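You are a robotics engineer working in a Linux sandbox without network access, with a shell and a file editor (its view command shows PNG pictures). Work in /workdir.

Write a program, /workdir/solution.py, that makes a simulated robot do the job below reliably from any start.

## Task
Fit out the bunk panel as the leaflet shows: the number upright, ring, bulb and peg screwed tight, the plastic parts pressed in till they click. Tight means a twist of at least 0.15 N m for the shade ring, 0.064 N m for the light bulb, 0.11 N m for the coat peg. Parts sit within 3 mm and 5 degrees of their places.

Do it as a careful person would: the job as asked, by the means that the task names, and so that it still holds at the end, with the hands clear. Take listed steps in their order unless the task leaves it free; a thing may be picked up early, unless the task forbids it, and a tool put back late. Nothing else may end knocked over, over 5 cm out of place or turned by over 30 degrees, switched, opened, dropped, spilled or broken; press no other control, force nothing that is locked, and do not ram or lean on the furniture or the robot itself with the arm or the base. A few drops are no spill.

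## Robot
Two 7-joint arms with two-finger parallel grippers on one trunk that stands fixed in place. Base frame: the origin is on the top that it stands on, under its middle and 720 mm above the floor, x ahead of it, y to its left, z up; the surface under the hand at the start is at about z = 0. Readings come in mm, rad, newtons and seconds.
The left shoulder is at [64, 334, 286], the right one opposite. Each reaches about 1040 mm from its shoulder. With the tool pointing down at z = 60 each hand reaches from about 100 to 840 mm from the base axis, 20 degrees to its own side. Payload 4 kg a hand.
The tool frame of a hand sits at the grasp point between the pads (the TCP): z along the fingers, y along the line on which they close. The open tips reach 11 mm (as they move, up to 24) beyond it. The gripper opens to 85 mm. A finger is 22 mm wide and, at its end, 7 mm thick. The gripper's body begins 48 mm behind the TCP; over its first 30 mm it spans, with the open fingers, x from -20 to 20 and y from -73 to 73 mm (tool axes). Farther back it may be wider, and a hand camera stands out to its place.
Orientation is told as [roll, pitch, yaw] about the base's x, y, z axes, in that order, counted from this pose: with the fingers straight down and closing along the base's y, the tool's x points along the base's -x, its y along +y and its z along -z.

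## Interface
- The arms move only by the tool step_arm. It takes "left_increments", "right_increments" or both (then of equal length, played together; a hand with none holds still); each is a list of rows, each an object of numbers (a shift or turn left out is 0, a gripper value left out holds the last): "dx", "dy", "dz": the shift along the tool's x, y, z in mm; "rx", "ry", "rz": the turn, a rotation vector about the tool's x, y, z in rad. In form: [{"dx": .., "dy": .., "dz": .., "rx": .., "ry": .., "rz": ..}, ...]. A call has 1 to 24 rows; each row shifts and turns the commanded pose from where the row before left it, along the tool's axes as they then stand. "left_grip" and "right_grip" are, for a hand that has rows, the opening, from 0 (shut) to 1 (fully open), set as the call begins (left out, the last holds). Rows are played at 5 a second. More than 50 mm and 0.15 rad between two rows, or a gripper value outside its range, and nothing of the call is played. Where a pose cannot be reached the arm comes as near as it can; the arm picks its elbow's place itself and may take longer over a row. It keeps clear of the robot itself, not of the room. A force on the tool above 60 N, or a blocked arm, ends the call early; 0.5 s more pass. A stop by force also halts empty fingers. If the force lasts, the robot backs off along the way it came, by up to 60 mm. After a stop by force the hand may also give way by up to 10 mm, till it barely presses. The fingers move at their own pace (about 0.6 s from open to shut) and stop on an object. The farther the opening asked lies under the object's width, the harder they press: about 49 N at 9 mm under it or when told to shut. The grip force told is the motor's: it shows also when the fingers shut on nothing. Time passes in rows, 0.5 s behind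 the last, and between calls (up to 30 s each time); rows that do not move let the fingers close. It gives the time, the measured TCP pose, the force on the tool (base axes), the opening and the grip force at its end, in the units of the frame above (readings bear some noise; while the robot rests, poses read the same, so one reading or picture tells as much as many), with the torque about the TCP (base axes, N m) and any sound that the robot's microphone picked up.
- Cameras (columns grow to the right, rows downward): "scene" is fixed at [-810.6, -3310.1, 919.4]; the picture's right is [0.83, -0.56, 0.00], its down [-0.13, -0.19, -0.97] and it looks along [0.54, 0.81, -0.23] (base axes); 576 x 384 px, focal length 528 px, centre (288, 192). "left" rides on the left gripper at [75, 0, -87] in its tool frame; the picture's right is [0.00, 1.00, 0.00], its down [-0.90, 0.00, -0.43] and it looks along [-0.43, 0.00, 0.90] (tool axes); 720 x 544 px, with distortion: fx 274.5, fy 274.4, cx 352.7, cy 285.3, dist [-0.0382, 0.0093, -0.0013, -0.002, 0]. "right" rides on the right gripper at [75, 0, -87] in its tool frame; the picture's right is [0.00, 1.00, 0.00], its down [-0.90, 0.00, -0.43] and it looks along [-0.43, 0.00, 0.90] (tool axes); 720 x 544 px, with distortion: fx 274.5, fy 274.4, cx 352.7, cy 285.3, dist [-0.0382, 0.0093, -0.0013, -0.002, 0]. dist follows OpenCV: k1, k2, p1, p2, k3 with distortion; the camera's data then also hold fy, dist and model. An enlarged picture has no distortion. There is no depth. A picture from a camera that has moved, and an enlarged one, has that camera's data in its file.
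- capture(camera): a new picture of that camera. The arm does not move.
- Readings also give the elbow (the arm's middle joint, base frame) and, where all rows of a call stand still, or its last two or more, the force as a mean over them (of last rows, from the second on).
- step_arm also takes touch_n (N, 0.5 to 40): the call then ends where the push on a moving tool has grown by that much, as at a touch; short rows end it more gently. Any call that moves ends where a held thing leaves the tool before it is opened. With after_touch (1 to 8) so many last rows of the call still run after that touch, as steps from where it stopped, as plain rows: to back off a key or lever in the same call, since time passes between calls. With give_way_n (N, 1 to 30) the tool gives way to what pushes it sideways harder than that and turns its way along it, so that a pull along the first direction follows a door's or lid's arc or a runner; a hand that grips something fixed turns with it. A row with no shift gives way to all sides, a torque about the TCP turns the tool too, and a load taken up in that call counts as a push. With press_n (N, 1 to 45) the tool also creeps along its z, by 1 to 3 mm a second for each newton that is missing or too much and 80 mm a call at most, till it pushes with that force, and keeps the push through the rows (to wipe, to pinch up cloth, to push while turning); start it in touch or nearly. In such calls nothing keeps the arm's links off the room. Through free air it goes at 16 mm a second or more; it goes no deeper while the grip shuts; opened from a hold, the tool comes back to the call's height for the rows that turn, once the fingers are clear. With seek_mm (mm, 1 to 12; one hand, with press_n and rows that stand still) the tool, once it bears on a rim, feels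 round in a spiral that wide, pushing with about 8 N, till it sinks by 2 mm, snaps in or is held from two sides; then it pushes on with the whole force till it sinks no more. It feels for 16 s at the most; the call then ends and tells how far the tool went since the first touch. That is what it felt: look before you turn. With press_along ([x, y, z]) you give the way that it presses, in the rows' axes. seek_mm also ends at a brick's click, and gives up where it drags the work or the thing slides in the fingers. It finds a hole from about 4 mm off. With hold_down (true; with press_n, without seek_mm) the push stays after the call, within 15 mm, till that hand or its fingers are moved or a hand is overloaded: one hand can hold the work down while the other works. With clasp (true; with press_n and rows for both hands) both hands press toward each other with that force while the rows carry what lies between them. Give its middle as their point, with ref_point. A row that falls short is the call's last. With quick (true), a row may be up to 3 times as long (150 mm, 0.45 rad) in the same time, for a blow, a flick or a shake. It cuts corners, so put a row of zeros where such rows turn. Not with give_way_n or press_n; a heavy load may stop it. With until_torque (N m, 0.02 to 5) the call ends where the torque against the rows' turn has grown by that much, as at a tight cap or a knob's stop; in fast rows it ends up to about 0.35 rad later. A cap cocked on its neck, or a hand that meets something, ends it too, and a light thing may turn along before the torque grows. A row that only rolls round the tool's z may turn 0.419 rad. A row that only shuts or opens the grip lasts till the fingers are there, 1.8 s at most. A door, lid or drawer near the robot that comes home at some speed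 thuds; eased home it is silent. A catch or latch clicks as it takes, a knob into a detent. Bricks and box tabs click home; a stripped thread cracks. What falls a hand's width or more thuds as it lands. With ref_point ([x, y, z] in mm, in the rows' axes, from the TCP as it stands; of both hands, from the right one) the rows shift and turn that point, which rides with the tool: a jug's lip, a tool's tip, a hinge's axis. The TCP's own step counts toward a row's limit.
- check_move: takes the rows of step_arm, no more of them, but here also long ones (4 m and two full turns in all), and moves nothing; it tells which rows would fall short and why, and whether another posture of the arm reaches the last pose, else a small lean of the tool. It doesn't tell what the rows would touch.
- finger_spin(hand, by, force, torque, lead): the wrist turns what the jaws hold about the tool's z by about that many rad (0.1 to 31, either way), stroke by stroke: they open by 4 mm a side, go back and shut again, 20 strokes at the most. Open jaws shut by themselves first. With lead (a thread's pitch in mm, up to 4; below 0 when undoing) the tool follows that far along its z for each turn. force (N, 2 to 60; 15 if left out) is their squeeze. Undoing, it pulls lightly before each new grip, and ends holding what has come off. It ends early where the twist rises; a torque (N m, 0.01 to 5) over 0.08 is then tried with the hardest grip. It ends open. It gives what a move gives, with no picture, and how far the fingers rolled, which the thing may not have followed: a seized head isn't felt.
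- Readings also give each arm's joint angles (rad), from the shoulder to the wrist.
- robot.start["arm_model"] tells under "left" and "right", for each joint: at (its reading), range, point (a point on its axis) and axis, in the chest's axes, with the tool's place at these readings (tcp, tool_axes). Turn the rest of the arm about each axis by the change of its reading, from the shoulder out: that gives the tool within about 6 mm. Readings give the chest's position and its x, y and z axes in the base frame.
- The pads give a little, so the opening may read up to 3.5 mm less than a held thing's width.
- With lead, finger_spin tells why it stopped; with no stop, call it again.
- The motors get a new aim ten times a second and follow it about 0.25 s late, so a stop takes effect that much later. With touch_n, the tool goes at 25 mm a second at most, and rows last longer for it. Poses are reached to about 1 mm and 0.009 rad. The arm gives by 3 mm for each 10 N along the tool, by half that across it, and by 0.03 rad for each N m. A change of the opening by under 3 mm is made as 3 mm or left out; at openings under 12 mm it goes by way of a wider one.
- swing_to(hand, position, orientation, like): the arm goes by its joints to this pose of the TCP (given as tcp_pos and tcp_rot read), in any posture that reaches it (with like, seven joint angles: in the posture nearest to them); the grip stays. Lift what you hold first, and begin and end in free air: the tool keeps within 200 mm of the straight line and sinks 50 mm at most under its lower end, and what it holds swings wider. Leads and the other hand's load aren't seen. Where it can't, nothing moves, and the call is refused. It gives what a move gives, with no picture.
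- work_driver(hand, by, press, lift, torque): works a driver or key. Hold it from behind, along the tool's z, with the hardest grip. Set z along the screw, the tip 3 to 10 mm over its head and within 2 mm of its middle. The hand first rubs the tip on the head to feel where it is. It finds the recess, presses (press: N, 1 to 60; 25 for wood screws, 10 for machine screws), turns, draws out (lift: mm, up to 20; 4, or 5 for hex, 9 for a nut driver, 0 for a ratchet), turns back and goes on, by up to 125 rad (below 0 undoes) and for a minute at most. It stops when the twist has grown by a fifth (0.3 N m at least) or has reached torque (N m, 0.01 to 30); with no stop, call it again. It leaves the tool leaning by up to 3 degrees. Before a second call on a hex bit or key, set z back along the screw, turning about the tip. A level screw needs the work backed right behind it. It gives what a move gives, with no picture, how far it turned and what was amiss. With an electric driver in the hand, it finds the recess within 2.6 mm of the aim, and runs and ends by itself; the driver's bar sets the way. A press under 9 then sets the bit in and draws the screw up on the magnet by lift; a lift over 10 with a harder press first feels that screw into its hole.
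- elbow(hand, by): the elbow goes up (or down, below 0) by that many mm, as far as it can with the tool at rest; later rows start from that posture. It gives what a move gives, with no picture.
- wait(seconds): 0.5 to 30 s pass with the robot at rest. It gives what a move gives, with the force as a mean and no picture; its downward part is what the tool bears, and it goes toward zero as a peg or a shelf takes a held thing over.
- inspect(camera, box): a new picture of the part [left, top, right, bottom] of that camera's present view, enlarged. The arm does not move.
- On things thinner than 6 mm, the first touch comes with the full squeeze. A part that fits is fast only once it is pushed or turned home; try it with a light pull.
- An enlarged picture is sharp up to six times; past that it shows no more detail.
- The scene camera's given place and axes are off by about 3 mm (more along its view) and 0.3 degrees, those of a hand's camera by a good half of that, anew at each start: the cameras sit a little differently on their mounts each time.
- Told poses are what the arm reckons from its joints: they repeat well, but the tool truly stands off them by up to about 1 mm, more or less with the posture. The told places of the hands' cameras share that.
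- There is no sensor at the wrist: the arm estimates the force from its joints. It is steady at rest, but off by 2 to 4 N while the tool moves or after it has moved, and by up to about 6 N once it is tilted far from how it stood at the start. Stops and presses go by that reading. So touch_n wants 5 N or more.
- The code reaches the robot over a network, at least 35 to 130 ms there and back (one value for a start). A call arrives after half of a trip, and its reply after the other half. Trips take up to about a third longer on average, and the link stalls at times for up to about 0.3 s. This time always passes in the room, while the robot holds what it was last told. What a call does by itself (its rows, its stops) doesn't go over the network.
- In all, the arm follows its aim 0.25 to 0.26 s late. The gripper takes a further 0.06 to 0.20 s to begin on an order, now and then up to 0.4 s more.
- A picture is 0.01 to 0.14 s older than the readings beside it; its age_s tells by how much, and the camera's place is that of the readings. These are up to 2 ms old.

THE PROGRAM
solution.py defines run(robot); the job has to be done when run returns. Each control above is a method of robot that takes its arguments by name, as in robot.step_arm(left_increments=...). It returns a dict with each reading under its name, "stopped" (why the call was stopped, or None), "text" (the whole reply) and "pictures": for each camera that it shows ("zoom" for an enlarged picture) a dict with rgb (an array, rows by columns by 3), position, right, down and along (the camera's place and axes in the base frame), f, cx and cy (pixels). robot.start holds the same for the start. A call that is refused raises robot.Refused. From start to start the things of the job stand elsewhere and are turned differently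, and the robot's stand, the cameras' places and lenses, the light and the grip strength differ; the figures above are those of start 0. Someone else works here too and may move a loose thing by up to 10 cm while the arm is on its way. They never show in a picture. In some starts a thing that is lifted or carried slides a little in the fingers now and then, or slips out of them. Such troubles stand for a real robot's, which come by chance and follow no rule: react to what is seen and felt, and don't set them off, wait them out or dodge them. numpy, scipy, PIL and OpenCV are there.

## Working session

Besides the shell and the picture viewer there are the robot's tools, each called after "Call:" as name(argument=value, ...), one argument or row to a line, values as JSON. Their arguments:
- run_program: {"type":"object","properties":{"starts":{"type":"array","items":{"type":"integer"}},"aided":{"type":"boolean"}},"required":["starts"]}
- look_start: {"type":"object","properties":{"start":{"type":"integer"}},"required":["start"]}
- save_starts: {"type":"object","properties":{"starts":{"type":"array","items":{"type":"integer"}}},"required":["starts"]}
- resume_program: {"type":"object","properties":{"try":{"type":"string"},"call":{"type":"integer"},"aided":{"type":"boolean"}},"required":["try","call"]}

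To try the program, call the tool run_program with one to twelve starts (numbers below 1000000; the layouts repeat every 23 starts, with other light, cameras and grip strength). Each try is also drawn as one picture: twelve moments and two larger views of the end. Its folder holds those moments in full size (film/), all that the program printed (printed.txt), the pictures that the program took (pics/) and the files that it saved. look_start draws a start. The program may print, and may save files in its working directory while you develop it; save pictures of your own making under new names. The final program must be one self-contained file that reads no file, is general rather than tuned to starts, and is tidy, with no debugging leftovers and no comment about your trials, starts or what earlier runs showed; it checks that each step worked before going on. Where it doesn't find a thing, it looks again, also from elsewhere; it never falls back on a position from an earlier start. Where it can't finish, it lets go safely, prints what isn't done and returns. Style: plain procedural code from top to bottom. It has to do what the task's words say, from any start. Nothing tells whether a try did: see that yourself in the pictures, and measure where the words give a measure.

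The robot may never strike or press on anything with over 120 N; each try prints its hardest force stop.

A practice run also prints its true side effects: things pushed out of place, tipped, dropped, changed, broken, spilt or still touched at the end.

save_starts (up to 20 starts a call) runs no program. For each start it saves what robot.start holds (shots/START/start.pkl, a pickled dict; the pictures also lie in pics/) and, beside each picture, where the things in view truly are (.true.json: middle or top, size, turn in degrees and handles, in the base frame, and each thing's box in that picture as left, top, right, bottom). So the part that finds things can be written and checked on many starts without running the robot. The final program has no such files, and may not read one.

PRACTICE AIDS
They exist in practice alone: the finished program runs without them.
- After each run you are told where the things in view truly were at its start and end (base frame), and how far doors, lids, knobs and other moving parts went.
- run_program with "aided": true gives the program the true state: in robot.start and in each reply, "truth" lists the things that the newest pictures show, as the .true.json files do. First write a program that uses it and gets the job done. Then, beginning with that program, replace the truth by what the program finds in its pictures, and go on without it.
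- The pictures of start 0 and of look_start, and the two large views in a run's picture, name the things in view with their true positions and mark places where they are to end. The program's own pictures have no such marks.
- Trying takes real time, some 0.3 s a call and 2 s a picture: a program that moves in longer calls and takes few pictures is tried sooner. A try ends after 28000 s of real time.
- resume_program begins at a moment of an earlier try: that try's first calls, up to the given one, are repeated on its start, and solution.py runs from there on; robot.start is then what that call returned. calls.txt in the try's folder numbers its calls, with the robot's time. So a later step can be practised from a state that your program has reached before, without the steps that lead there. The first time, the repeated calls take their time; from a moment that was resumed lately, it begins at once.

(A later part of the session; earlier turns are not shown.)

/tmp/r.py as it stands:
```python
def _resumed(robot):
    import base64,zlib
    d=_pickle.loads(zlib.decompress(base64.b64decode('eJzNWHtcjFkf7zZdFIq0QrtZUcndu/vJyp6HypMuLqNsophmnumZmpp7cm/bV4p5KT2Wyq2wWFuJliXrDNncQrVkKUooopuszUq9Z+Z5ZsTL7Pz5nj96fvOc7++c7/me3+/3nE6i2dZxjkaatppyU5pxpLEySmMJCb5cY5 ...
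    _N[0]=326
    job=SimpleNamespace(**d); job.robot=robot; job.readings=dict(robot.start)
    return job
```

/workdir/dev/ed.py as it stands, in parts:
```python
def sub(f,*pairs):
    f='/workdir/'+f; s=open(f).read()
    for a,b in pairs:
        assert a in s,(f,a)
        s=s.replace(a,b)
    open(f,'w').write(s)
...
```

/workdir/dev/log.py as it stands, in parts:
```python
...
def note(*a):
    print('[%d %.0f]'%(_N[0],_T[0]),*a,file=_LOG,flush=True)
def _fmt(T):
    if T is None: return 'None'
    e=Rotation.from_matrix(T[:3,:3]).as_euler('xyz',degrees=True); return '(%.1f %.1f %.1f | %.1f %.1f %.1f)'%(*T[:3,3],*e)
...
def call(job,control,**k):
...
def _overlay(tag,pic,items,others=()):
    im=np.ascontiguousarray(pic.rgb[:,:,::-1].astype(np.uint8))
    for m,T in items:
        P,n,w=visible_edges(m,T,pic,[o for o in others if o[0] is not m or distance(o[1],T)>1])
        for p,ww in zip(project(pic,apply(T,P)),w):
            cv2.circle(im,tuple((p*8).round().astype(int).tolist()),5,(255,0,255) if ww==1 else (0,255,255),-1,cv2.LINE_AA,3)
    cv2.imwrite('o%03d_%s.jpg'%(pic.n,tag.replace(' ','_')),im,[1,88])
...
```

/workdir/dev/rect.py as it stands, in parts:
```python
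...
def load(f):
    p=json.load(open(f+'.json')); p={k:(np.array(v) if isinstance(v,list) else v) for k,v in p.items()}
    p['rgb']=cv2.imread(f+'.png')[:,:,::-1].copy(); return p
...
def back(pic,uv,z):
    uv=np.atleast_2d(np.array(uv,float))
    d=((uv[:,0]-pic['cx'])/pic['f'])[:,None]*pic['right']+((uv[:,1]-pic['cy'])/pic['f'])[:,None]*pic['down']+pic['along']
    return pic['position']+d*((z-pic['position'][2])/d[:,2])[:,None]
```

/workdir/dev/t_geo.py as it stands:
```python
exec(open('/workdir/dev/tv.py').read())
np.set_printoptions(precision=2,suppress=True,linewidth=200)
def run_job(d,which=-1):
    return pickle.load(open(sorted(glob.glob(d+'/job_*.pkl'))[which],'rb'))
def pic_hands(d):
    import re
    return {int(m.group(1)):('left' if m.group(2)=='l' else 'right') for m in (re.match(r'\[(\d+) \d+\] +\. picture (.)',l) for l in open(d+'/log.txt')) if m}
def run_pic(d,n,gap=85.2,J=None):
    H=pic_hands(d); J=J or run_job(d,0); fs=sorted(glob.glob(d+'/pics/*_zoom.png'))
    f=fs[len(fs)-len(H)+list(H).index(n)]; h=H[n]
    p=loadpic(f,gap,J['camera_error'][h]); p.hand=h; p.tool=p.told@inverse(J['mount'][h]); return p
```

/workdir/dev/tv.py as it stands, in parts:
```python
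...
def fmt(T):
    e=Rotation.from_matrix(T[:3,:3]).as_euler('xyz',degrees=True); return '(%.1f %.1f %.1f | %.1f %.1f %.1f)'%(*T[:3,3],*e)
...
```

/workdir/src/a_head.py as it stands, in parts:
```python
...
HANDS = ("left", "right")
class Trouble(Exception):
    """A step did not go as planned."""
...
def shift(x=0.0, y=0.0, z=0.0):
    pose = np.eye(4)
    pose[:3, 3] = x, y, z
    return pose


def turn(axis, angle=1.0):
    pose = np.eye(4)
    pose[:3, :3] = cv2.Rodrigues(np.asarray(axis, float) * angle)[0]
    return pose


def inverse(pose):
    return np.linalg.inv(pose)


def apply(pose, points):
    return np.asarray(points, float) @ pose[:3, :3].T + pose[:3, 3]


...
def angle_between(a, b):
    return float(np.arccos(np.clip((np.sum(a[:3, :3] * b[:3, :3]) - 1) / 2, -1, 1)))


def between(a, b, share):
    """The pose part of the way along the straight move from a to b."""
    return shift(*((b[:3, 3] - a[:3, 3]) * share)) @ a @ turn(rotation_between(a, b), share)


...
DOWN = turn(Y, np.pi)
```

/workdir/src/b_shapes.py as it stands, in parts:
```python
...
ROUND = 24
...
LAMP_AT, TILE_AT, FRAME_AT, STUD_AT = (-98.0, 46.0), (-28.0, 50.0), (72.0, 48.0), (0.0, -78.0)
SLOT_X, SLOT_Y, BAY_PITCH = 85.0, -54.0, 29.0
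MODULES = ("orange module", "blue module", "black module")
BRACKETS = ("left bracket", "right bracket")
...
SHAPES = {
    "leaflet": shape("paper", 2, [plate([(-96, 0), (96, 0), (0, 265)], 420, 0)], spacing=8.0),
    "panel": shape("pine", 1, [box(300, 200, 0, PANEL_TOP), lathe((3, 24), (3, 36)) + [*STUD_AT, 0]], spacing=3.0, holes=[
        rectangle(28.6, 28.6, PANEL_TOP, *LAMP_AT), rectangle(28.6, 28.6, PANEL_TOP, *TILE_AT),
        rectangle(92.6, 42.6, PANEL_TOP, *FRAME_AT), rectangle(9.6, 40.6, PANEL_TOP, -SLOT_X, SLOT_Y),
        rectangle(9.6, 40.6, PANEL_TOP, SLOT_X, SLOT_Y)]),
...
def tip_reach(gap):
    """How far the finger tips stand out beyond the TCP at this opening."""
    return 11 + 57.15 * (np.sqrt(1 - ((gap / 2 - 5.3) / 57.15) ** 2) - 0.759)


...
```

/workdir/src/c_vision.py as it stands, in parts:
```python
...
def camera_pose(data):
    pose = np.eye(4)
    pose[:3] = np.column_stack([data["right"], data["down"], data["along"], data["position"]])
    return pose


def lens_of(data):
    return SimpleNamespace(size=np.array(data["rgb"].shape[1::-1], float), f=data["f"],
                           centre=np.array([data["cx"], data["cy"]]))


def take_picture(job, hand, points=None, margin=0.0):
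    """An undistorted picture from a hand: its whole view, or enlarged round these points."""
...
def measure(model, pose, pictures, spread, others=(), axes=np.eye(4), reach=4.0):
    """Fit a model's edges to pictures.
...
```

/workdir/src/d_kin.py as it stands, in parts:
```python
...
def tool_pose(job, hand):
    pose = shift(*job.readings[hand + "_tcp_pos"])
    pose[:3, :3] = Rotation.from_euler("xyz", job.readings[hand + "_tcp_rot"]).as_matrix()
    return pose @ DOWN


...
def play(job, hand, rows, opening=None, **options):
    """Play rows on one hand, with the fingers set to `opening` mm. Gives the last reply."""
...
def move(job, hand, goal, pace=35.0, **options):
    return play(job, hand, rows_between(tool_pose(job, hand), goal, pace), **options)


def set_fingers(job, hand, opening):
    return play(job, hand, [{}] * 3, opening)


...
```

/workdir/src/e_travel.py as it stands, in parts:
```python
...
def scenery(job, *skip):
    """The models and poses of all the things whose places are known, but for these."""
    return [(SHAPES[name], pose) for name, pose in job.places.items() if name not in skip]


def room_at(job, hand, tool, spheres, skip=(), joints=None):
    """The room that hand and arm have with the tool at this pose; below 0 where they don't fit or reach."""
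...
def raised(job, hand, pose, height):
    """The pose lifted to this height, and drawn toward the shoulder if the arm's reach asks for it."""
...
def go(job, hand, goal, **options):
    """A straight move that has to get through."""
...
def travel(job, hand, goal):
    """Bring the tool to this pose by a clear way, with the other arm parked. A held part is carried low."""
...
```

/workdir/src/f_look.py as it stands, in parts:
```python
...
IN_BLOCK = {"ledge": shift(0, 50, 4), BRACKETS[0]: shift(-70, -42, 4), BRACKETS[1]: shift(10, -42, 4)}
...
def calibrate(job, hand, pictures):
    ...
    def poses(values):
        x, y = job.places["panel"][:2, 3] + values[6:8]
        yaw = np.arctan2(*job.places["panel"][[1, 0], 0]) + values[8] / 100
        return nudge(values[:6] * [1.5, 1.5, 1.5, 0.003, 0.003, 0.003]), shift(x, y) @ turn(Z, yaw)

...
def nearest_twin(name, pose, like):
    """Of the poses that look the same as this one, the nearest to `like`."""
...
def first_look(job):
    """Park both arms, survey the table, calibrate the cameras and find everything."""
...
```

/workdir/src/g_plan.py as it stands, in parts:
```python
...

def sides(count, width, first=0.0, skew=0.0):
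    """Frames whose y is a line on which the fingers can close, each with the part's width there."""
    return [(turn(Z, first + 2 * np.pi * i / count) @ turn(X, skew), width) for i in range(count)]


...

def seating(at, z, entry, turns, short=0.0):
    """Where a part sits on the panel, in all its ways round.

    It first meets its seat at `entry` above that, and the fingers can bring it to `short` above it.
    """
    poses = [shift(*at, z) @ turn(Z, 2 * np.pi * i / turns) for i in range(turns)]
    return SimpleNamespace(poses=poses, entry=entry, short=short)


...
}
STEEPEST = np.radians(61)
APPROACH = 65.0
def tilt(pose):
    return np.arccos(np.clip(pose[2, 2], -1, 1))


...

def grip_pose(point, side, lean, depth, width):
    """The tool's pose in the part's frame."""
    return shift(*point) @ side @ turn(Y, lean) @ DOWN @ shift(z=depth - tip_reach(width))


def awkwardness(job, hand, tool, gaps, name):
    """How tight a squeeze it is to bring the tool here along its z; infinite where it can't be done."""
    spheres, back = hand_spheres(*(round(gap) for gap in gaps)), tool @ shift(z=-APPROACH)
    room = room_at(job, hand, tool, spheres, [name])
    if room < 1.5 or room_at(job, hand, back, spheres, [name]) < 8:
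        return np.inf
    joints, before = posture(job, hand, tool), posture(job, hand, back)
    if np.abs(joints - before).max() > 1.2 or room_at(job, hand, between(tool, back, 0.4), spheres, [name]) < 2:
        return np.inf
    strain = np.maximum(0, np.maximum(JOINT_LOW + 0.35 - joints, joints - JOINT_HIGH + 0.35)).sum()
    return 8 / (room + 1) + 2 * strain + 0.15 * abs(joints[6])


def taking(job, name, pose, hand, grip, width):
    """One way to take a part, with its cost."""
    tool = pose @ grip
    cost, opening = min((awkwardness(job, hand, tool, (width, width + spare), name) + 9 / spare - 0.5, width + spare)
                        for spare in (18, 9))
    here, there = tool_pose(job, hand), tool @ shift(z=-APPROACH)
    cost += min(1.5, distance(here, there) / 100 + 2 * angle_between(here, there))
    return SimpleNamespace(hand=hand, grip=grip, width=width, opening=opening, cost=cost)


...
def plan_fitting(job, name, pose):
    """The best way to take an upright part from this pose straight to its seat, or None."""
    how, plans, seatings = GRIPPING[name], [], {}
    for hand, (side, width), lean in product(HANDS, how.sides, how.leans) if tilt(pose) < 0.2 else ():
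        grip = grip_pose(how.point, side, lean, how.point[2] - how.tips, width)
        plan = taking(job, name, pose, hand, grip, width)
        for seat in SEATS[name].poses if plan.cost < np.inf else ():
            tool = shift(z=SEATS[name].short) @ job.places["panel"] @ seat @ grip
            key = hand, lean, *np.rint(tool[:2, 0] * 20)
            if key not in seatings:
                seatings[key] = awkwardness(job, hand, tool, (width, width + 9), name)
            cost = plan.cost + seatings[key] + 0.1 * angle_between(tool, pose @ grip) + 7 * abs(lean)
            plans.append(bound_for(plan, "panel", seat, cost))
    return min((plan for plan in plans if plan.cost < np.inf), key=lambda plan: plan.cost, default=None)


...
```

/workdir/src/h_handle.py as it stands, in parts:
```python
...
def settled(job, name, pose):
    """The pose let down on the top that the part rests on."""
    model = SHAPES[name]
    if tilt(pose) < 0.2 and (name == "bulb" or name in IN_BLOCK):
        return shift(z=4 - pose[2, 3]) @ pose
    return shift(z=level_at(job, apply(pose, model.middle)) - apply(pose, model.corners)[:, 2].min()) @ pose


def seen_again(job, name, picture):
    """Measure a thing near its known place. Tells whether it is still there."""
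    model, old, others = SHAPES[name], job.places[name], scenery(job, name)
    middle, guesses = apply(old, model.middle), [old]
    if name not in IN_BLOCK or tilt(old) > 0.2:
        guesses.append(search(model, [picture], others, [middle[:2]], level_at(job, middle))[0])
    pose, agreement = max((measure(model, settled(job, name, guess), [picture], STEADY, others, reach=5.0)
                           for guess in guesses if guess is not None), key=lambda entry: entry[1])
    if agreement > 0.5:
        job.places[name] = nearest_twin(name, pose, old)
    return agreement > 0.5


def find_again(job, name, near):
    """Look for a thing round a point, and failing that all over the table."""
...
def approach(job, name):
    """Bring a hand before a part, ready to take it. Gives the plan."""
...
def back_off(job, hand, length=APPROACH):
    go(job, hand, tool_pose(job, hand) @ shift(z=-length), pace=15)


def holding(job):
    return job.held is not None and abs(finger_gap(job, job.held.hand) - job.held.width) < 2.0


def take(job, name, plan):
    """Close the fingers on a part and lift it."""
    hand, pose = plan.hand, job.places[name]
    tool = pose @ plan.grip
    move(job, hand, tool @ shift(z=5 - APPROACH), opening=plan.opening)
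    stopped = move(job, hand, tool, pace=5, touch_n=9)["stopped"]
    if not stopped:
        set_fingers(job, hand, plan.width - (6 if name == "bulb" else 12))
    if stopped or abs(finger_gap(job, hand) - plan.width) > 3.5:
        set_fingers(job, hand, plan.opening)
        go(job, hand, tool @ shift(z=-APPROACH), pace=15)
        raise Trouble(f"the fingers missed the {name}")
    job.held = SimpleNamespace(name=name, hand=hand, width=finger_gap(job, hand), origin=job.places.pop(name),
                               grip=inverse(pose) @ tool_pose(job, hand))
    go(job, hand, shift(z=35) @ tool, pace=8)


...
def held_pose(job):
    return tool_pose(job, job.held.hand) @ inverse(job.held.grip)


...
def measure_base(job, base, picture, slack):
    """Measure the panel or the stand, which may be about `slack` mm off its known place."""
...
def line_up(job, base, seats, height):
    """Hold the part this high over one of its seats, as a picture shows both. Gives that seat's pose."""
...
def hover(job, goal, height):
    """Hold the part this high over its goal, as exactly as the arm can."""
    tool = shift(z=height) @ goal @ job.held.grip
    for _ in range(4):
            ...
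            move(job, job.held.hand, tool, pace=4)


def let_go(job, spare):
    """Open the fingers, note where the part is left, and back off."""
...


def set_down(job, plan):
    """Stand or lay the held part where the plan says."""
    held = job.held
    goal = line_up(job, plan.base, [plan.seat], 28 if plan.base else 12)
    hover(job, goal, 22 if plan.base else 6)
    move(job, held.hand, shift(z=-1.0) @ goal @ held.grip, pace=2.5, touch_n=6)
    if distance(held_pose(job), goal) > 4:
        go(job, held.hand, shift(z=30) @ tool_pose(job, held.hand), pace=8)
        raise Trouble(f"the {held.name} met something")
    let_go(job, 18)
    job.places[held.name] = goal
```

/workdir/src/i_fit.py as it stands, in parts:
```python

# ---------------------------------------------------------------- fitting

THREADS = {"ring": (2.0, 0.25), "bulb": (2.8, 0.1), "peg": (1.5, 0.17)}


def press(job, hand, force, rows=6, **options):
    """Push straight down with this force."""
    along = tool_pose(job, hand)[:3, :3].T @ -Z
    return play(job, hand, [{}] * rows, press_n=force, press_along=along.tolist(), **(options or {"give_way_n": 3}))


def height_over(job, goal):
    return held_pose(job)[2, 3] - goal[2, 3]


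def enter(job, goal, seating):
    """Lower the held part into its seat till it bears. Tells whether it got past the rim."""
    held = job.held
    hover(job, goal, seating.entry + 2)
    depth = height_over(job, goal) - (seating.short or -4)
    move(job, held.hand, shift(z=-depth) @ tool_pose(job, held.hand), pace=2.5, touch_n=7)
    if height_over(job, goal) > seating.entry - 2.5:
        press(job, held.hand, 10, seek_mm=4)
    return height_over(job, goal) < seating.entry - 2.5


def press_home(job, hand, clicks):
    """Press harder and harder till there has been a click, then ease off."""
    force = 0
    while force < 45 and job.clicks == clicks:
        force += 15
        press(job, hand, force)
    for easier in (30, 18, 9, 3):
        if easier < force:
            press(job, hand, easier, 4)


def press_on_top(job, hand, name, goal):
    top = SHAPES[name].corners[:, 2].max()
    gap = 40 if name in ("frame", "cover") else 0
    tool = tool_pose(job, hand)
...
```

```bash
cd /workdir; python3 dev/lg.py 018_start3 -v | grep -vE "low_way|seen_again|plan_staging|approach|touch_n: 9|touch_n: 6|press_n: (18|9|3)\}" | cut -c1-170
```

```text
328  base panel a0.80 change (5 -0.1 0.8 | 0 0.1 0)
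328  base panel a0.80 change (0 0 0.1 | 0 0.1 0)
337  held black module a0.84 (-0.9 0 0.6 | 0 -0.1 -0.2)
353  held orange module a0.88 (-0.1 -0.6 0.2 | -0.2 0.3 -0.2)
354  base panel a0.81 change (0.1 -0.6 -0.3 | 0 0 0)
354  base panel a0.88 change (0.1 0 0.1 | 0 0.1 0)
359   r 8 {touch_n: 7} F [-0.6,-1.2,2] gap 32 52.1 part(100.8 48.3 23.2 | 0 -0.1 0.2) @5 touch 
360   r 6 {press_n: 15} F [-2.4,-3,13.5] gap 32 51.9 part(100.6 48.2 19.8 | 0.1 0.1 0.2) 
361   r 6 {press_n: 30} F [-3.9,-5,30.8] gap 32 51.6 part(100.7 47.9 14.1 | 0.1 0.4 0.2) {heard: snap,}
366 921s ===== black module
376  held black module a0.85 (0.4 -0.5 0.4 | -0.1 0.2 0.4)
377  base panel a0.80 change (0.1 0 -0.6 | 0 0 0)
377  base panel a0.86 change (0 -0.1 0.1 | 0 -0.1 0)
382   r 8 {touch_n: 7} F [-0.2,0.9,0.7] gap 32 51.8 part(42.9 48.3 22.9 | 0.1 0.1 179.8) @6 touch 
383   r 6 {press_n: 15} F [-1.5,-2.9,14.7] gap 32 51.6 part(42.6 48.1 19.4 | 0.1 0 179.8) 
384   r 6 {press_n: 30} F [-1.6,-3.7,30.1] gap 32 51.7 part(42.9 47.8 17.2 | -0.3 -0.4 179.9) 
385   r 6 {press_n: 45} F [-1.1,-1.9,43.8] gap 32 51.6 part(42.6 48.2 13.3 | -0.5 -1 179.9) {heard: snap,}
386   r 4 {press_n: 30} F [1.5,3.5,28.6] gap 32 52 part(42.6 48.1 13.3 | -0.5 -1 179.9) 
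392 962s ===== cover
405  take TROUBLE the fingers missed the cover
408  find_again cover(12.5 -217 0.5 | 0 0.1 46.8)
417  held cover a0.75 (0 -0.7 -0.1 | 0.3 0 0)
433  held cover a0.75 (0.3 0.5 -0.3 | 0.4 0 0)
434  base panel a0.93 change (0.9 1.2 0.8 | 0 -0.1 0.1)
434  base panel a0.90 change (0 0 -0.2 | 0 0 0)
439   l 10 {touch_n: 7} F [-4.5,-0.3,1] gap 58 51.5 part(72.3 48.2 29.2 | 0 0.2 0.1) @10 touch 
440   l 6 {press_n: 15} F [-5.8,-0.7,14.4] gap 58 51.9 part(72.2 48.3 28.7 | 0.5 0.1 0.1) 
441   l 6 {press_n: 30} F [-5.5,-0.7,29.2] gap 58 51.6 part(71.9 47.8 27.4 | 0.4 0 0.1) {heard: snap,}
447 1048s ===== peg
461  held peg a0.91 (-0.2 0.2 0.6 | 0.1 -2.1 0.1)
480  held peg a0.87 (0.8 1 0.6 | 0.1 2.1 0.1)
502  held peg a0.83 (0.2 -0.5 0.4 | 0 0 0)
503  base panel a0.71 change (-1.3 -1.1 -0.3 | 0 0.1 -0.1)
503  base panel a0.98 change (0 0.1 0 | 0 0 0)
505   r 8 {touch_n: 7} F [-0.3,-1.7,0.4] gap 30 52.2 part(-0.1 -78.3 27.5 | -0.1 0.1 -14.4) @8 touch 
506   r 6 {press_n: 6} F [-1.4,-2.4,5.2] gap 30 51.6 part(0 -78.4 27.5 | -0.2 0.1 -14.4) 
507   finger_spin r 0 {by: 20,force: 20,torque: 0.17,lead: 1.5} F [-1.9,0.4,0.8] gap 44 0 part(0.5 -77.1 26.1 | 0.6 0.3 154.6) {fingers rolled: 15.882,strokes: 6}
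508   finger_spin r 0 {by: 20,force: 20,torque: 0.17,lead: 1.5} F [-1.3,0.2,-0.6] gap 44 0.1 part(-0.6 -77.3 25.9 | 0.1 -0.4 -130.5) TIGHT {fingers rolled: 8.762,strokes:
510 1286s ===== tile
525  held tile a0.83 (0.3 0 -0.3 | -0.1 3 0.1)
526  base panel a0.70 change (1.2 1.1 0.4 | 0.2 -0.2 0)
526  base panel a0.81 change (0 0 -0.1 | -0.1 0 0)
528   l 8 {touch_n: 7} F [-3.4,0.1,3.2] gap 36 51.5 part(-27.7 50.1 13.8 | 0.3 -0.5 0) @8 touch 
529   l 6 {press_n: 15} F [-5,0.8,14.9] gap 36 51.7 part(-27.6 50.4 13 | 0.1 -0.2 0) 
530   l 6 {press_n: 30} F [-4.2,2.4,32.3] gap 36 51.5 part(-28.3 50.1 11.8 | 0.2 -0.4 -0.2) {heard: snap,}
535 1332s ===== left bracket
546  held left bracket a0.89 (0.3 0 0.7 | -0.5 0.1 -0.3)
547  base panel a0.73 change (-0.4 0.2 -0.4 | 0 0.2 0)
547  base panel a0.82 change (0 0.3 0.2 | -0.1 -0.1 0)
552   l 9 {touch_n: 7} F [-2.1,-0.6,0.7] gap 9.2 51.4 part(-84.5 -54.6 8.9 | 0 -0.1 -0.3) @9 touch 
553   l 6 {press_n: 15} F [-3.7,0,16.9] gap 9.2 51.8 part(-84.4 -54.8 8.8 | -0.1 0 -0.3) 
554   l 6 {press_n: 30} F [-2.9,-2.1,28.3] gap 9.2 52.1 part(-84.4 -55.1 8.6 | -0.6 -0.1 -0.1) 
555   l 6 {press_n: 45} F [-2.3,-1.2,42.7] gap 9.2 52 part(-84.4 -55.9 6.8 | -1.5 -0.1 -0.3) 
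556   l 4 {press_n: 30} F [-2.2,-1.3,30.5] gap 9.2 51.7 part(-84.4 -55.7 6.7 | -1.4 -0.1 -0.2) 
564   l 12 {touch_n: 8} -> [258.7,283.7,103.4] F [-0.9,-0.6,1] gap 0 41.5 @11 touch 
565   l 6 {press_n: 15} -> [258.7,283.7,103.2] F [-2,-0.5,13.5] gap 0 42.2 
566   l 6 {press_n: 30} -> [258.8,283.7,103.1] F [-3.2,-0.2,30.9] gap 0 41.9 
567   l 6 {press_n: 45} -> [259.2,283.6,102.9] F [-2.7,1.6,45.3] gap 0 42 
568   l 4 {press_n: 30} -> [259.3,283.6,103] F [-1.3,-0.4,30.2] gap 0 41.9 
572 1389s ===== right bracket
582  held right bracket a0.90 (-0.2 -0.1 1.1 | 0.6 0.1 0.3)
583  base panel a0.73 change (0.1 0.1 0.5 | 0.3 0.1 0.1)
583  base panel a0.86 change (-0.2 0 0.1 | 0 0 0)
588   l 9 {touch_n: 7} F [-2.7,-0.1,1.5] gap 8.8 51.4 part(84.7 -54.7 8.7 | -0.3 -0.2 0.2) @9 touch 
589   l 6 {press_n: 15} F [-3.4,0.8,17.1] gap 8.8 51.9 part(84.9 -54.7 8.6 | -0.3 -0.1 0.1) 
590   l 6 {press_n: 30} F [-5.1,1.4,30.3] gap 9.2 52 part(84.9 -54.9 8.6 | -0.4 0 -0.1) 
591   l 6 {press_n: 45} F [-4,0.6,42.8] gap 9.2 51.7 part(84.9 -54.9 6.8 | -0.4 -0.1 -0.1) 
592   l 4 {press_n: 30} F [-2.7,-1,26.3] gap 9.2 51.2 part(84.9 -55 6.7 | -0.4 -0.1 0) 
600   l 12 {touch_n: 8} -> [252,114.6,104.5] F [-2.4,-1.2,-0.5] gap 0 41.2 @11 touch 
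601   l 6 {press_n: 15} -> [252,114.6,104.3] F [-4.2,0.4,15.5] gap 0 42.1 
602   l 6 {press_n: 30} -> [251.9,114.6,104.3] F [-4.8,0.6,28.9] gap 0 42 
603   l 6 {press_n: 45} -> [251.9,114.6,104.1] F [-4.6,-0.3,44.7] gap 0 41.3 
604   l 4 {press_n: 30} -> [252,114.6,104.3] F [-3,-2,28.1] gap 0 41.5 
609 1446s ===== ledge
621  held ledge a0.93 (-0.9 0.1 -0.2 | -0.4 0.5 0.1)
622  base panel a0.76 change (0.5 -0.2 -0.2 | -0.1 -0.2 0)
622  base panel a0.75 change (0.1 0.1 0 | 0 -0.1 0)
627   l 24 {touch_n: 7} F [-2.5,-1.5,-0.1] gap 8.8 51.2 part(0 -35.5 23.3 | -0.2 0.1 -179.8) @24 touch 
628   l 6 {press_n: 15} F [-3.6,-0.7,15] gap 8.8 52.1 part(0.2 -35.4 23.3 | 0 0.3 -179.9) 
629   l 6 {press_n: 30} F [-3.9,0.8,30.5] gap 8.8 52 part(0.3 -35.2 23.2 | -0.1 0.4 -179.9) 
630   l 6 {press_n: 45} F [-2.8,-0.9,39] gap 8.8 52.1 part(0.6 -34.9 20.9 | 0 0.8 -179.9) 
631   l 4 {press_n: 30} F [-2.2,-1.7,29.5] gap 8.8 51.3 part(0.6 -34.9 20.9 | 0 0.8 -179.9) 
639   l 12 {touch_n: 8} -> [259.5,194,118.3] F [-1.5,-0.6,-0.3] gap 0 41.6 @9 touch 
640   l 6 {press_n: 15} -> [260.4,193.7,118] F [-1.7,2.4,14.4] gap 0 41.6 
641   l 6 {press_n: 30} -> [260.3,193.9,117.8] F [-3.1,2.6,29.8] gap 0 42.2 
642   l 6 {press_n: 45} -> [260.2,194,117.7] F [-2.1,2.5,44.5] gap 0 41.2 
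643   l 4 {press_n: 30} -> [260.2,194,117.8] F [-0.6,0.6,29.2] gap 0 41.9 
```

```bash
cd /workdir
python3 - <<'EOF'
exec(open('/workdir/dev/ed.py').read())
s=open('src/g_plan.py').read()
a=s.index('def sides('); b=s.index('STEEPEST =')
s=s[:a]+'''def sides(count, width, point, first=0.0, skew=0.0):
    """Frames at this point whose y is a line on which the fingers can close, each with the part's width there."""
    return [(shift(*point) @ turn(Z, first + 2 * np.pi * i / count) @ turn(X, skew), width) for i in range(count)]


def gripping(depth, tips, fitting_sides, other_sides=(), leans=(0,)):
    """How a part is held.

    The pads bear round the point of one of the sides, with their tips up to `depth` past it. To be
    fitted, the part is held from above at one of these leans, with the tips at the height `tips`.
    """
    return SimpleNamespace(depth=depth, tips=tips, sides=fitting_sides, leans=np.radians(leans),
                           all_sides=[*fitting_sides, *other_sides])


QUARTER = np.pi / 2
PLATE_LEANS = (0, -15, 15, -30, 30)
GRIPPING = {
    "holder": gripping(10, 26, sides(ROUND, 26, 36 * Z)),
    "shade": gripping(9, 4, sides(ROUND, 58.4, 12.5 * Z)),
    "ring": gripping(9, 13.5, sides(ROUND, 36.6, 13 * Z)),
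    "bulb": gripping(14, 33, sides(ROUND, 45, 53.5 * Z),
                     sides(ROUND, 45, 53.5 * Z, skew=0.5) + sides(ROUND, 45, 53.5 * Z, skew=-0.5)),
    "frame": gripping(5, 9.5, sides(2, 4.4, (BAY_PITCH / 2, 0, 15), QUARTER)),
    **{name: gripping(8, 19, sides(2, 32, 15 * Z), sides(2, 24, 15 * Z, QUARTER) + sides(2, 30, 15 * Z, skew=QUARTER)
                      + sides(2, 30, 15 * Z, skew=-QUARTER)) for name in MODULES},
    "cover": gripping(4, 3, sides(2, 58, 7 * Z)),
    "peg": gripping(9, 23, sides(ROUND, 30, 32 * Z)),
    "tile": gripping(7, 14.5, sides(4, 36, 17.5 * Z)),
    **{name: gripping(10, 46, sides(2, 9, (0, 2, 55), QUARTER), leans=PLATE_LEANS) for name in BRACKETS},
    "ledge": gripping(10, 48, sides(2, 9, 57 * Z), leans=PLATE_LEANS),
}


def seating(at, z, entry, turns, short=0.0):
    """Where a part sits on the panel, in all its ways round.

    It first meets its seat at `entry` above that, and the fingers can bring it to `short` above it.
    """
    poses = [shift(*at, z) @ turn(Z, 2 * np.pi * i / turns) for i in range(turns)]
    return SimpleNamespace(poses=poses, entry=entry, short=short)


SEATS = {
    "holder": seating(LAMP_AT, 10, 14, 4),
    "shade": seating(LAMP_AT, 32, 26, ROUND),
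    "ring": seating(LAMP_AT, 34, 24, ROUND),
    "bulb": seating(LAMP_AT, 38, 20, ROUND),
    "frame": seating(FRAME_AT, 10, 14, 2),
    **{name: seating((FRAME_AT[0] + i * BAY_PITCH, FRAME_AT[1]), 14, 13, 2) for i, name in enumerate(MODULES, -1)},
    "cover": seating(FRAME_AT, 27, 17, 2),
    "peg": seating(STUD_AT, 24, 12, ROUND),
    "tile": seating(TILE_AT, 12, 12, 1),
    **{name: seating((side * SLOT_X, SLOT_Y), 9, 15, 1) for side, name in zip((-1, 1), BRACKETS)},
    "ledge": seating((0, SLOT_Y + 18), 24, 56, 1),
}
'''+s[b:]
open('src/g_plan.py','w').write(s)
sub('src/g_plan.py',('def seating(at, z, entry, turns, short=0.0):\n    """Where a part sits on the panel, in all its ways round.\n\n    It first meets its seat at `entry` above that, and the fingers can bring it to `short` above it.\n    """','def seating(at, z, entry, turns):\n    """Where a part sits on the panel, in all its ways round. It first meets its seat at `entry` above that."""'),
 ('entry=entry, short=short)','entry=entry)'),
 ('def grip_pose(point, side, lean, depth, width):','def seats_for(job, name):\n    """The poses on the panel that are right for a part."""\n    return SEATS[name].poses[:1 if name == "frame" and name in job.read else None]\n\n\ndef grip_pose(side, lean, depth, width):'),
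 ('return shift(*point) @ side @ turn(Y, lean)','return side @ turn(Y, lean)'),
 ('grip_pose(how.point, side, lean, how.point[2] - how.tips, width)','grip_pose(side, lean, side[2, 3] - how.tips, width)'),
 ('grip_pose(how.point, side,','grip_pose(side,'),
 ('for seat in SEATS[name].poses if','for seat in seats_for(job, name) if'),
 ('shift(z=SEATS[name].short) @ job.places["panel"]','job.places["panel"]'),
 ('    room = room_at(job, hand, tool, spheres, [name])\n','    in_bays = name == "frame" and gaps[0] < 10\n    room = room_at(job, hand, tool, spheres, [name, "panel"] if in_bays else [name])\n'),
 ('for spare in (18, 9))','for spare in (16, 9))'))
sub('src/h_handle.py',('''    model = SHAPES[name]
    if tilt(pose) < 0.2 and (name == "bulb"''','''    model, seat = SHAPES[name], job.places["panel"] @ SEATS[name].poses[0]
    if tilt(pose) < 0.2 and np.linalg.norm((pose - seat)[:2, 3]) < 5 and pose[2, 3] < seat[2, 3] + SEATS[name].entry:
        return pose
    if tilt(pose) < 0.2 and (name == "bulb"'''),
 ('''    if agreement > 0.5:
        job.places[name] = nearest_twin(name, pose, old)
    return agreement > 0.5''','''    there = agreement > 0.55 and np.linalg.norm(apply(pose, model.middle) - middle) < 30
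    if there:
        job.places[name] = nearest_twin(name, pose, old)
    return there'''))
open('src/i_fit.py','w').write('''

# ---------------------------------------------------------------- fitting

THREADS = {"ring": (2.0, 0.25), "bulb": (2.8, 0.1), "peg": (1.0, 0.17)}  # pitch, and the twist to end with
CLICKING = ("holder", "frame", *MODULES, "cover", "tile")


def press(job, hand, force, rows=6, **options):
    """Push straight down with this force."""
    along = tool_pose(job, hand)[:3, :3].T @ -Z
    return play(job, hand, [{}] * rows, press_n=force, press_along=along.tolist(), **(options or {"give_way_n": 3}))


def press_till_click(job, hand, most):
    """Press harder and harder, up to this force, and ease off again. Tells whether there was a click."""
    clicks, force = job.clicks, 0
    while force < most and job.clicks == clicks:
        force += 15
        press(job, hand, force)
    if force == 45 and job.clicks == clicks:
        move(job, hand, shift(z=-5) @ tool_pose(job, hand), pace=1)
    for easier in (30, 18, 9, 3):
        if easier < force:
            press(job, hand, easier, 4)
    return job.clicks > clicks


def press_on_top(job, hand, name):
    """Press a part with the finger tips. Tells whether it clicked."""
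    pose, clicks = job.places[name], job.clicks
    point = apply(pose, [BAY_PITCH / 2 * (name == "frame"), 0, SHAPES[name].corners[:, 2].max()])
    gap = 40 if name == "cover" else 0
    tools = [shift(*point) @ turn(Z, heading_of(pose) + yaw) @ DOWN @ shift(z=-tip_reach(gap))
             for yaw in np.arange(0, 2 * np.pi, np.pi if name in ("frame", "cover") else np.pi / 6)]
    tool = min(tools, key=lambda tool: angle_between(tool, tool_pose(job, hand))
               + min(awkwardness(job, hand, shift(z=3) @ tool, (gap,), name), 99))
    set_fingers(job, hand, gap)
    travel(job, hand, shift(z=14) @ tool)
    move(job, hand, shift(z=-12) @ tool, pace=3, touch_n=7)
    if job.clicks == clicks:
        press_till_click(job, hand, 45)
    go(job, hand, shift(z=APPROACH) @ tool, pace=15)
    return job.clicks > clicks


def height_over(job, goal):
    return held_pose(job)[2, 3] - goal[2, 3]


def lower(job, goal, height):
    """Lower the held part to this height over its goal, or till it bears."""
    hand = job.held.hand
    move(job, hand, shift(z=height - height_over(job, goal)) @ tool_pose(job, hand), pace=2.5, touch_n=7)
    if not holding(job):
        raise Trouble(f"the {job.held.name} slipped out")


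def insert(job, seat, height):
    """Bring the held part into its seat, down to this height over its goal or till it bears. Gives the goal."""
    held, entry = job.held, SEATS[job.held.name].entry
    for askew in (0, 0, 4, -4, 8, -8) if held.name == "holder" else (0, 0, 0):
        goal = line_up(job, "panel", [seat, *seats_for(job, held.name)], entry + 8)
        hover(job, goal @ turn(Z, np.radians(askew)), entry + 2)
        lower(job, goal, height)
        if height_over(job, goal) > entry - 2.5:
            press(job, held.hand, 10, seek_mm=4)
            press(job, held.hand, 3, 4)
        if height_over(job, goal) < entry - 2.5:
            return goal
        go(job, held.hand, shift(z=entry + 8) @ goal @ held.grip, pace=5)
    raise Trouble(f"the {held.name} did not go in")


def screw(job, goal):
    """Let the held part stand on its thread, take it squarely and turn it till it is tight."""
    name, hand, width = job.held.name, job.held.hand, job.held.width
    lead, torque = THREADS[name]
    pose, job.held = held_pose(job), None
    job.places[name] = pose
    set_fingers(job, hand, width + 9)
    side = shift(*pose[:3, 3]) @ turn(Z, heading_of(tool_pose(job, hand) @ DOWN))
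    go(job, hand, grip_pose(side, 0, -GRIPPING[name].tips, width), pace=4)
    for _ in range(4):
        stopped = call(job, "finger_spin", hand=hand, by=20.0, force=20.0, torque=torque, lead=lead)["stopped"]
        if stopped:
            break
    set_fingers(job, hand, width + 12)
    back_off(job, hand)
    if "twist" not in str(stopped):
        raise Trouble(f"the {name} did not get tight ({stopped})")


def try_bay(job, goal):
    """Learn which way round the loose frame lies: a module meets a catch only in its own bay.

    If the held module does, the frame is pressed home, else the module is put back. Tells which.
    """
    held = job.held
    job.read.add("frame")
    if height_over(job, goal) > 5:
        let_go(job, 9)
        if not press_on_top(job, held.hand, "frame") and job.clicks == held.clicks:
            raise Trouble("the frame did not click")
        return True
    job.fitted.remove("frame")
    job.places["frame"] = job.places["frame"] @ turn(Z, np.pi)
    go(job, held.hand, shift(z=25) @ tool_pose(job, held.hand), pace=5)
    set_down(job, None, held.origin)
    return False


def check_seated(job, name, hand):
    """Make sure from a picture that a part sits in its place, and note it as fitted."""
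    picture = take_picture(job, hand, apply(job.places[name], SHAPES[name].corners), 45)
    measure_base(job, "panel", take_picture(job, hand), 4.0)
    measure_base(job, "panel", picture, 0.7)
    goal = min((job.places["panel"] @ seat for seat in seats_for(job, name)),
               key=lambda seat: angle_between(seat, job.places[name]))
    pose, agreement = measure(SHAPES[name], shift(z=2) @ goal, [picture], np.array([1, 1, 3, 0.03, 0.03, 0.03]),
                              scenery(job, name))
    note('seated',name,'%.2f'%agreement,_fmt(inverse(goal)@pose)); _overlay('seated_'+name,picture,[(SHAPES[name],pose)],scenery(job,name))
    job.places[name] = job.places["panel"] @ SEATS[name].poses[0] if name == "frame" else goal
    job.fitted.append(name)


def seat_part(job, plan):
    """Put the held part in its seat and make it fast."""
    name, hand = job.held.name, job.held.hand
    trial = name in ("frame", *MODULES) and "frame" not in job.read
    goal = insert(job, plan.seat, (0 if name == "frame" else 3) if trial else -4)
    clicked = job.clicks > job.held.clicks
    if name in THREADS:
        screw(job, goal)
    elif trial and name != "frame":
        if not try_bay(job, goal):
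            return
        if not press_on_top(job, hand, name):
            raise Trouble(f"the {name} did not click")
    elif name in CLICKING and not trial:
        clicked = clicked or press_till_click(job, hand, 30)
        let_go(job, 9)
        if not (clicked or press_on_top(job, hand, name)):
            raise Trouble(f"the {name} did not click")
    else:
        if name != "frame":
            press_till_click(job, hand, 15)
        let_go(job, 9)
    check_seated(job, name, hand)


def recover(job, name):
    """After a trouble, leave the hand empty and clear, and see where the part is."""
    held = job.held
    if held is None:
        return find_again(job, name, job.places[name][:3, 3] if name in job.places else None)
    hand = held.hand
    if holding(job):
        go(job, hand, shift(z=40) @ tool_pose(job, hand), pace=8)
        set_down(job, None, held.origin)
    else:
        near, job.held = held_pose(job)[:3, 3], None
        go(job, hand, raised(job, hand, tool_pose(job, hand), 150))
        find_again(job, name, near)


def fit(job, name):
    """Take a part and bring it a step nearer to being fitted."""
    plan = approach(job, name)
    take(job, name, plan)
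    if plan.base == "panel":
        seat_part(job, plan)
    else:
        set_down(job, plan.base, plan.seat)


def fit_all(job):
    troubles = 0
    while len(job.fitted) < len(SEATS) and troubles < 8:
        name = next(name for name in SEATS if name not in job.fitted)
        try:
            fit(job, name)
        except Trouble as trouble:
            print(trouble)
            troubles += 1
            recover(job, name)


def begin(robot):
    job = SimpleNamespace(robot=robot, readings=dict(robot.start), arms=robot.start["arm_model"],
                          chest=np.array(robot.start["chest position"]), places={}, fitted=[], read=set(), spots=[],
                          clicks=0, held=None, camera_error={hand: np.eye(4) for hand in HANDS})
    job.mount = {hand: inverse(tool_pose(job, hand)) @ camera_pose(robot.start["pictures"][hand]) for hand in HANDS}
    job.lenses = {hand: lens_of(robot.start["pictures"][hand]) for hand in HANDS}
    return job


def run(robot):
    job = begin(robot)
    first_look(job)
    fit_all(job)
''')
sub('src/a_head.py',('def between(a, b, share):','def heading_of(pose):\n    return np.arctan2(pose[1, 0], pose[0, 0])\n\n\ndef between(a, b, share):'))
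sub('src/f_look.py',('np.arctan2(*job.places["panel"][[1, 0], 0])','heading_of(job.places["panel"])'))
sub('src/h_handle.py',('origin=job.places.pop(name),\n                               grip=inverse(pose) @ tool_pose(job, hand))','origin=job.places.pop(name),\n                               grip=inverse(pose) @ tool_pose(job, hand), clicks=job.clicks)'),
 ('def set_down(job, plan):\n    """Stand or lay the held part where the plan says."""','def set_down(job, base, seat):\n    """Stand or lay the held part at this pose on the stand or, with no base, on the table."""'),
 ('line_up(job, plan.base, [plan.seat], 28 if plan.base else 12)','line_up(job, base, [seat], 28 if base else 12)'),('22 if plan.base else 6','22 if base else 6'))
EOF
cat > dev/e10.py <<'EOF'
def _run(robot):
    job=_resumed(robot); job.clicks=0
    job.places['left bracket']=job.places['block']@IN_BLOCK['left bracket']
    job.places.pop('peg')
    find_again(job,'peg',np.array([462.,461,0]))
    a,b=BRACKETS; SEATS[a],SEATS[b]=SEATS[b],SEATS[a]
    global CLICKING; CLICKING=CLICKING+BRACKETS+('ledge',)
    for k in ('cover','peg'): SEATS.pop(k)
    global press_on_top; _p=press_on_top
    press_on_top=lambda job,hand,name: True if name in BRACKETS else _p(job,hand,name) or name=='ledge'
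    fit_all(job)
EOF
python3 dev/resume.py runs/013_start3/job_144_frame.pkl > /tmp/r.py; ./mk.sh /tmp/r.py dev/e10.py; cat > /tmp/a.py <<'EOF'
exec(open('/workdir/dev/t_geo.py').read())
job=SimpleNamespace(**pickle.load(open('runs/013_start3/job_144_frame.pkl','rb'))); job.readings=dict(pickle.load(open('/workdir/shots/3/start.pkl','rb')))
p=plan_fitting(job,'frame',job.places['frame']); print(p.cost,p.hand,p.opening,fmt(p.seat))
job.places['frame']=job.places['panel']@SEATS['frame'].poses[1]; job.read.add('frame')
p=plan_fitting(job,'frame',job.places['frame']); print(p.cost,p.hand,p.opening,fmt(p.seat))
EOF
python3 /tmp/a.py
```

```text
2.4763839778428607 left 20.4 (72.0 48.0 10.0 | 0.0 0.0 180.0)
2.8965951116275184 right 20.4 (72.0 48.0 10.0 | 0.0 0.0 0.0)
```

Call:
resume_program(
  try="013_start3",
  call=144,
)

```text
start 3: the program ran to its end; ended at 1175 s after 389 calls; force stops 1, the hardest at 61 N; side effects: none; picture: runs/019_start3/film.png
truly, at the start (base frame, mm): bunk panel middle [295.0, 200.0, 18.0], turned -90.0 degrees; lamp shade middle [406.0, -305.0, 7.0], turned -67.0 degrees; shelf bracket middle [194.0, 495.0, 40.0], turned -80.0 degrees; phone ledge middle [281.0, 521.0, 38.0], turned -80.0 degrees; lamp holder middle [501.0, -215.0, 24.0], turned 163.0 degrees; shade ring middle [517.0, 590.0, 11.0], turned -102.0 degrees; module frame middle [164.0, -27.0, 9.0], turned 59.0 degrees; touch switch module middle [256.0, 7.0, 12.0], turned 55.0 degrees; wide port module middle [561.0, -89.0, 12.0], turned -28.0 degrees; slim port module middle [303.0, -112.0, 12.0], turned -34.0 degrees; cover plate middle [97.0, -172.0, 6.0], turned 46.0 degrees; bed number tile middle [323.0, -195.0, 12.0], turned 21.0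 degrees; coat peg middle [462.0, 461.0, 14.0], turned 164.0 degrees; bulb stand middle [375.0, -7.0, 11.0], turned -90.0 degrees; leaflet middle [571.0, 187.0, 133.0], turned -94.0 degrees; slotted block middle [232.0, 512.0, 9.0], turned -80.0 degrees
truly, at the end (base frame, mm): bunk panel middle [292.0, 198.0, 18.0], turned -92.0 degrees; lamp shade middle [341.0, 295.0, 39.0], turned -9.0 degrees; shelf bracket middle [238.0, 115.0, 45.0], turned -92.0 degrees; shelf bracket middle [243.0, 285.0, 45.0], turned -92.0 degrees; phone ledge middle [256.0, 200.0, 58.0], turned -92.0 degrees; lamp holder middle [341.0, 295.0, 34.0], turned 178.0 degrees; shade ring middle [341.0, 295.0, 45.0], turned -133.0 degrees; light bulb middle [341.0, 295.0, 76.0], turned -76.0 degrees; module frame middle [338.0, 125.0, 19.0], turned -92.0 degrees; touch switch module middle [339.0, 154.0, 29.0], turned 88.0 degrees; wide port module middle [338.0, 125.0, 29.0], turned -92.0 degrees; slim port module middle [337.0, 96.0, 29.0], turned 89.0 degrees; cover plate middle [97.0, -172.0, 6.0], turned 46.0 degrees; bed number tile middle [343.0, 225.0, 24.0], turned -92.0 degrees; coat peg middle [462.0, 461.0, 14.0], turned 164.0 degrees; bulb stand middle [374.0, -6.0, 11.0], turned -90.0 degrees
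the fingers missed the black module
```

```bash
cd /workdir; python3 dev/lg.py 019_start3 frame 'blue' -v | grep -vE "low_way|seen_again|plan_staging|touch_n: 9|touch_n: 6|press_n: (18|9|3)\}| base | held " | cut -c1-170;  python3 dev/lg.py 019_start3 | grep -E "seated|TROUBLE|heard|60|blocked|=====" | tail -32 | cut -c1-150
```

```text
151 532s ===== frame
164   l 7 {touch_n: 7} F [-0.5,-1.1,1.2] gap 4.4 48.5 part(72.4 48.3 11.7 | -0.5 0.1 179.9) @7 touch 
168  seated frame 0.85 (0.1 -0.2 1.7 | -0.4 -0.1 0)
168 558s ===== orange module
176  look_from_aside orange module True (258.8 21.4 11.8 | 151.2 89.9 47.7)
198 616s ===== orange module
218   r 5 {touch_n: 7} F [-0.4,2.4,0.7] gap 32 51.4 part(43 48.8 17.2 | -0.1 -0.1 0.2) 
229 666s ===== frame
245   r 8 {touch_n: 7} F [-0.2,-0.1,1.1] gap 4.4 48.3 part(71.9 48.3 11.4 | 0.3 0 -0.1) @8 touch 
246   r 6 {press_n: 15} F [-1.6,-2.3,13.6] gap 4.4 48.4 part(71.7 48.3 11.3 | 0.2 0.2 -0.1) 
247   r 6 {press_n: 30} F [-2.9,-2.2,28.8] gap 4.4 48.4 part(71.7 48.3 11.2 | 0.3 0.7 -0.1) 
257   r 9 {touch_n: 7} -> [340.8,113,52.2] F [-0.6,-1.9,1.3] gap 0 42 @7 touch 
258   r 6 {press_n: 15} -> [341.3,113.4,51.9] F [-1.1,-3.6,14.9] gap 0 41.9 
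259   r 6 {press_n: 30} -> [340.9,113.2,51.4] F [-1.9,-4.6,29.6] gap 0 41.6 
260   r 6 {press_n: 45} -> [340.5,112.6,50.3] F [-0.6,-3.3,43] gap 0 41.9 {heard: snap,}
261   r 4 {press_n: 30} -> [340.5,112.6,50.5] F [2,0.9,30.1] gap 0 41.5 
267  seated frame 0.89 (-0.4 -0.1 0.6 | -0.5 0.3 0.1)
267 733s ===== orange module
282   r 8 {touch_n: 7} F [-1.9,-0.4,-0.1] gap 32 51.7 part(42.6 48.2 22.8 | -0.2 -0.2 -0.3) @6 touch 
283   r 6 {press_n: 15} F [-2.9,-4.6,15.4] gap 32 51.8 part(42.6 48.2 19.5 | -0.2 0 -0.3) 
284   r 6 {press_n: 30} F [-2.6,-5.4,28.6] gap 32 51.7 part(42.5 48 14 | 0 0.4 -0.3) {heard: snap,}
292  seated orange module 0.82 (-0.3 0.1 1.1 | 0.3 -0.2 -0.3)
292  seated orange module 0.82 (-0.3 0.1 1.1 | 0.3 -0.2 -0.3)
292 765s ===== blue module
295  plan_staging blue module right cost 5.2 open 48 lean 30/60 base None from (546.7 -84.2 11.7 | 22.1 89.9 4.3) to (460 -120 0 | 0 0 90)
300  approach blue module right cost 5.2 open 48 lean 30/60 base None from (546.5 -83.5 12 | -6.8 89.9 -24.6) to (460 -120 0 | 0 0 90)
315 809s ===== blue module
324  seen_again blue module True a0.96 (460.9 -121 1.2 | -0.1 0 90.5)
324  approach blue module left cost 3.4 open 48 lean 0/0 base panel from (460.9 -121 1.2 | -0.1 0 90.5) to (341.9 128 13.6 | -0.1 -0.2 89.1)
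339   l 6 {press_n: 30} F [-3.8,0.2,21.8] gap 32 52.3 part(71.9 48.2 14.3 | 0.3 0.1 -179.9) {heard: snap,}
347  seated blue module 0.92 (-0.1 -0.1 0.5 | 0.2 0.2 0.1)
347 861s ===== black module
352  plan_staging black module right cost 4.8 open 48 lean 30/60 base None from (316.1 -117.7 11.9 | -175 89.9 -21.4) to (400 -120 0 | 0 0 120)
355  seen_again black module True a0.88 (316.5 -118.8 11.7 | -93.1 89.9 60.5)
355  approach black module right cost 4.8 open 48 lean 30/60 base None from (316.5 -118.8 11.7 | -93.1 89.9 60.5) to (400 -120 0 | 0 0 120)
360  take TROUBLE the fingers missed the black module
363  find_again black module(232.7 -161.8 10 | 160.6 89.9 -40.2)
363 893s ===== black module
366  plan_staging black module left cost 4.6 open 48 lean 30/60 base None from (232.6 -161.8 11.9 | -47.3 89.9 111.4) to (220 -120 0 | 0 0 -120)
372  approach black module left cost 4.6 open 48 lean 30/60 base None from (232.7 -162.5 12.8 | 91.6 89.9 -109.6) to (220 -120 0 | 0 0 -120)
387 940s ===== black module
410   l 6 {press_n: 30} F [-5.2,1.4,30.4] gap 32 52.1 part(103.8 43.4 14.3 | -0.1 -0.3 0) {heard: snap,}
418  seated black module 0.85 (1.8 -0.2 0.3 | -0.3 -2.9 0.9)
418 997s ===== tile
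436   l 6 {press_n: 15} F [-3.2,0.8,14.1] gap 36 52 part(-28.1 49.7 11.7 | 0 -0.3 0) {heard: snap,}
442  seated tile 0.83 (0.3 -0.1 0.1 | -0.4 -0.7 -0.2)
442 1036s ===== left bracket
450  low_way 22 poses z 110 162 163 163 113 160 185 161 128 109 109
460   l 9 {touch_n: 7} F [-2.4,-1,0.8] gap 9.2 51.9 part(85.1 -54.5 9 | -0.3 0.2 0) @9 touch 
470  seated left bracket 0.92 (0 -0.4 -0.6 | 0.2 0 -0.6)
470 1077s ===== right bracket
493  seated right bracket 0.87 (0.1 0.1 0.1 | 1 0 -0.1)
493 1110s ===== ledge
533  seated ledge 0.88 (0 -0.2 -0.7 | 0.2 -0.4 0)
```

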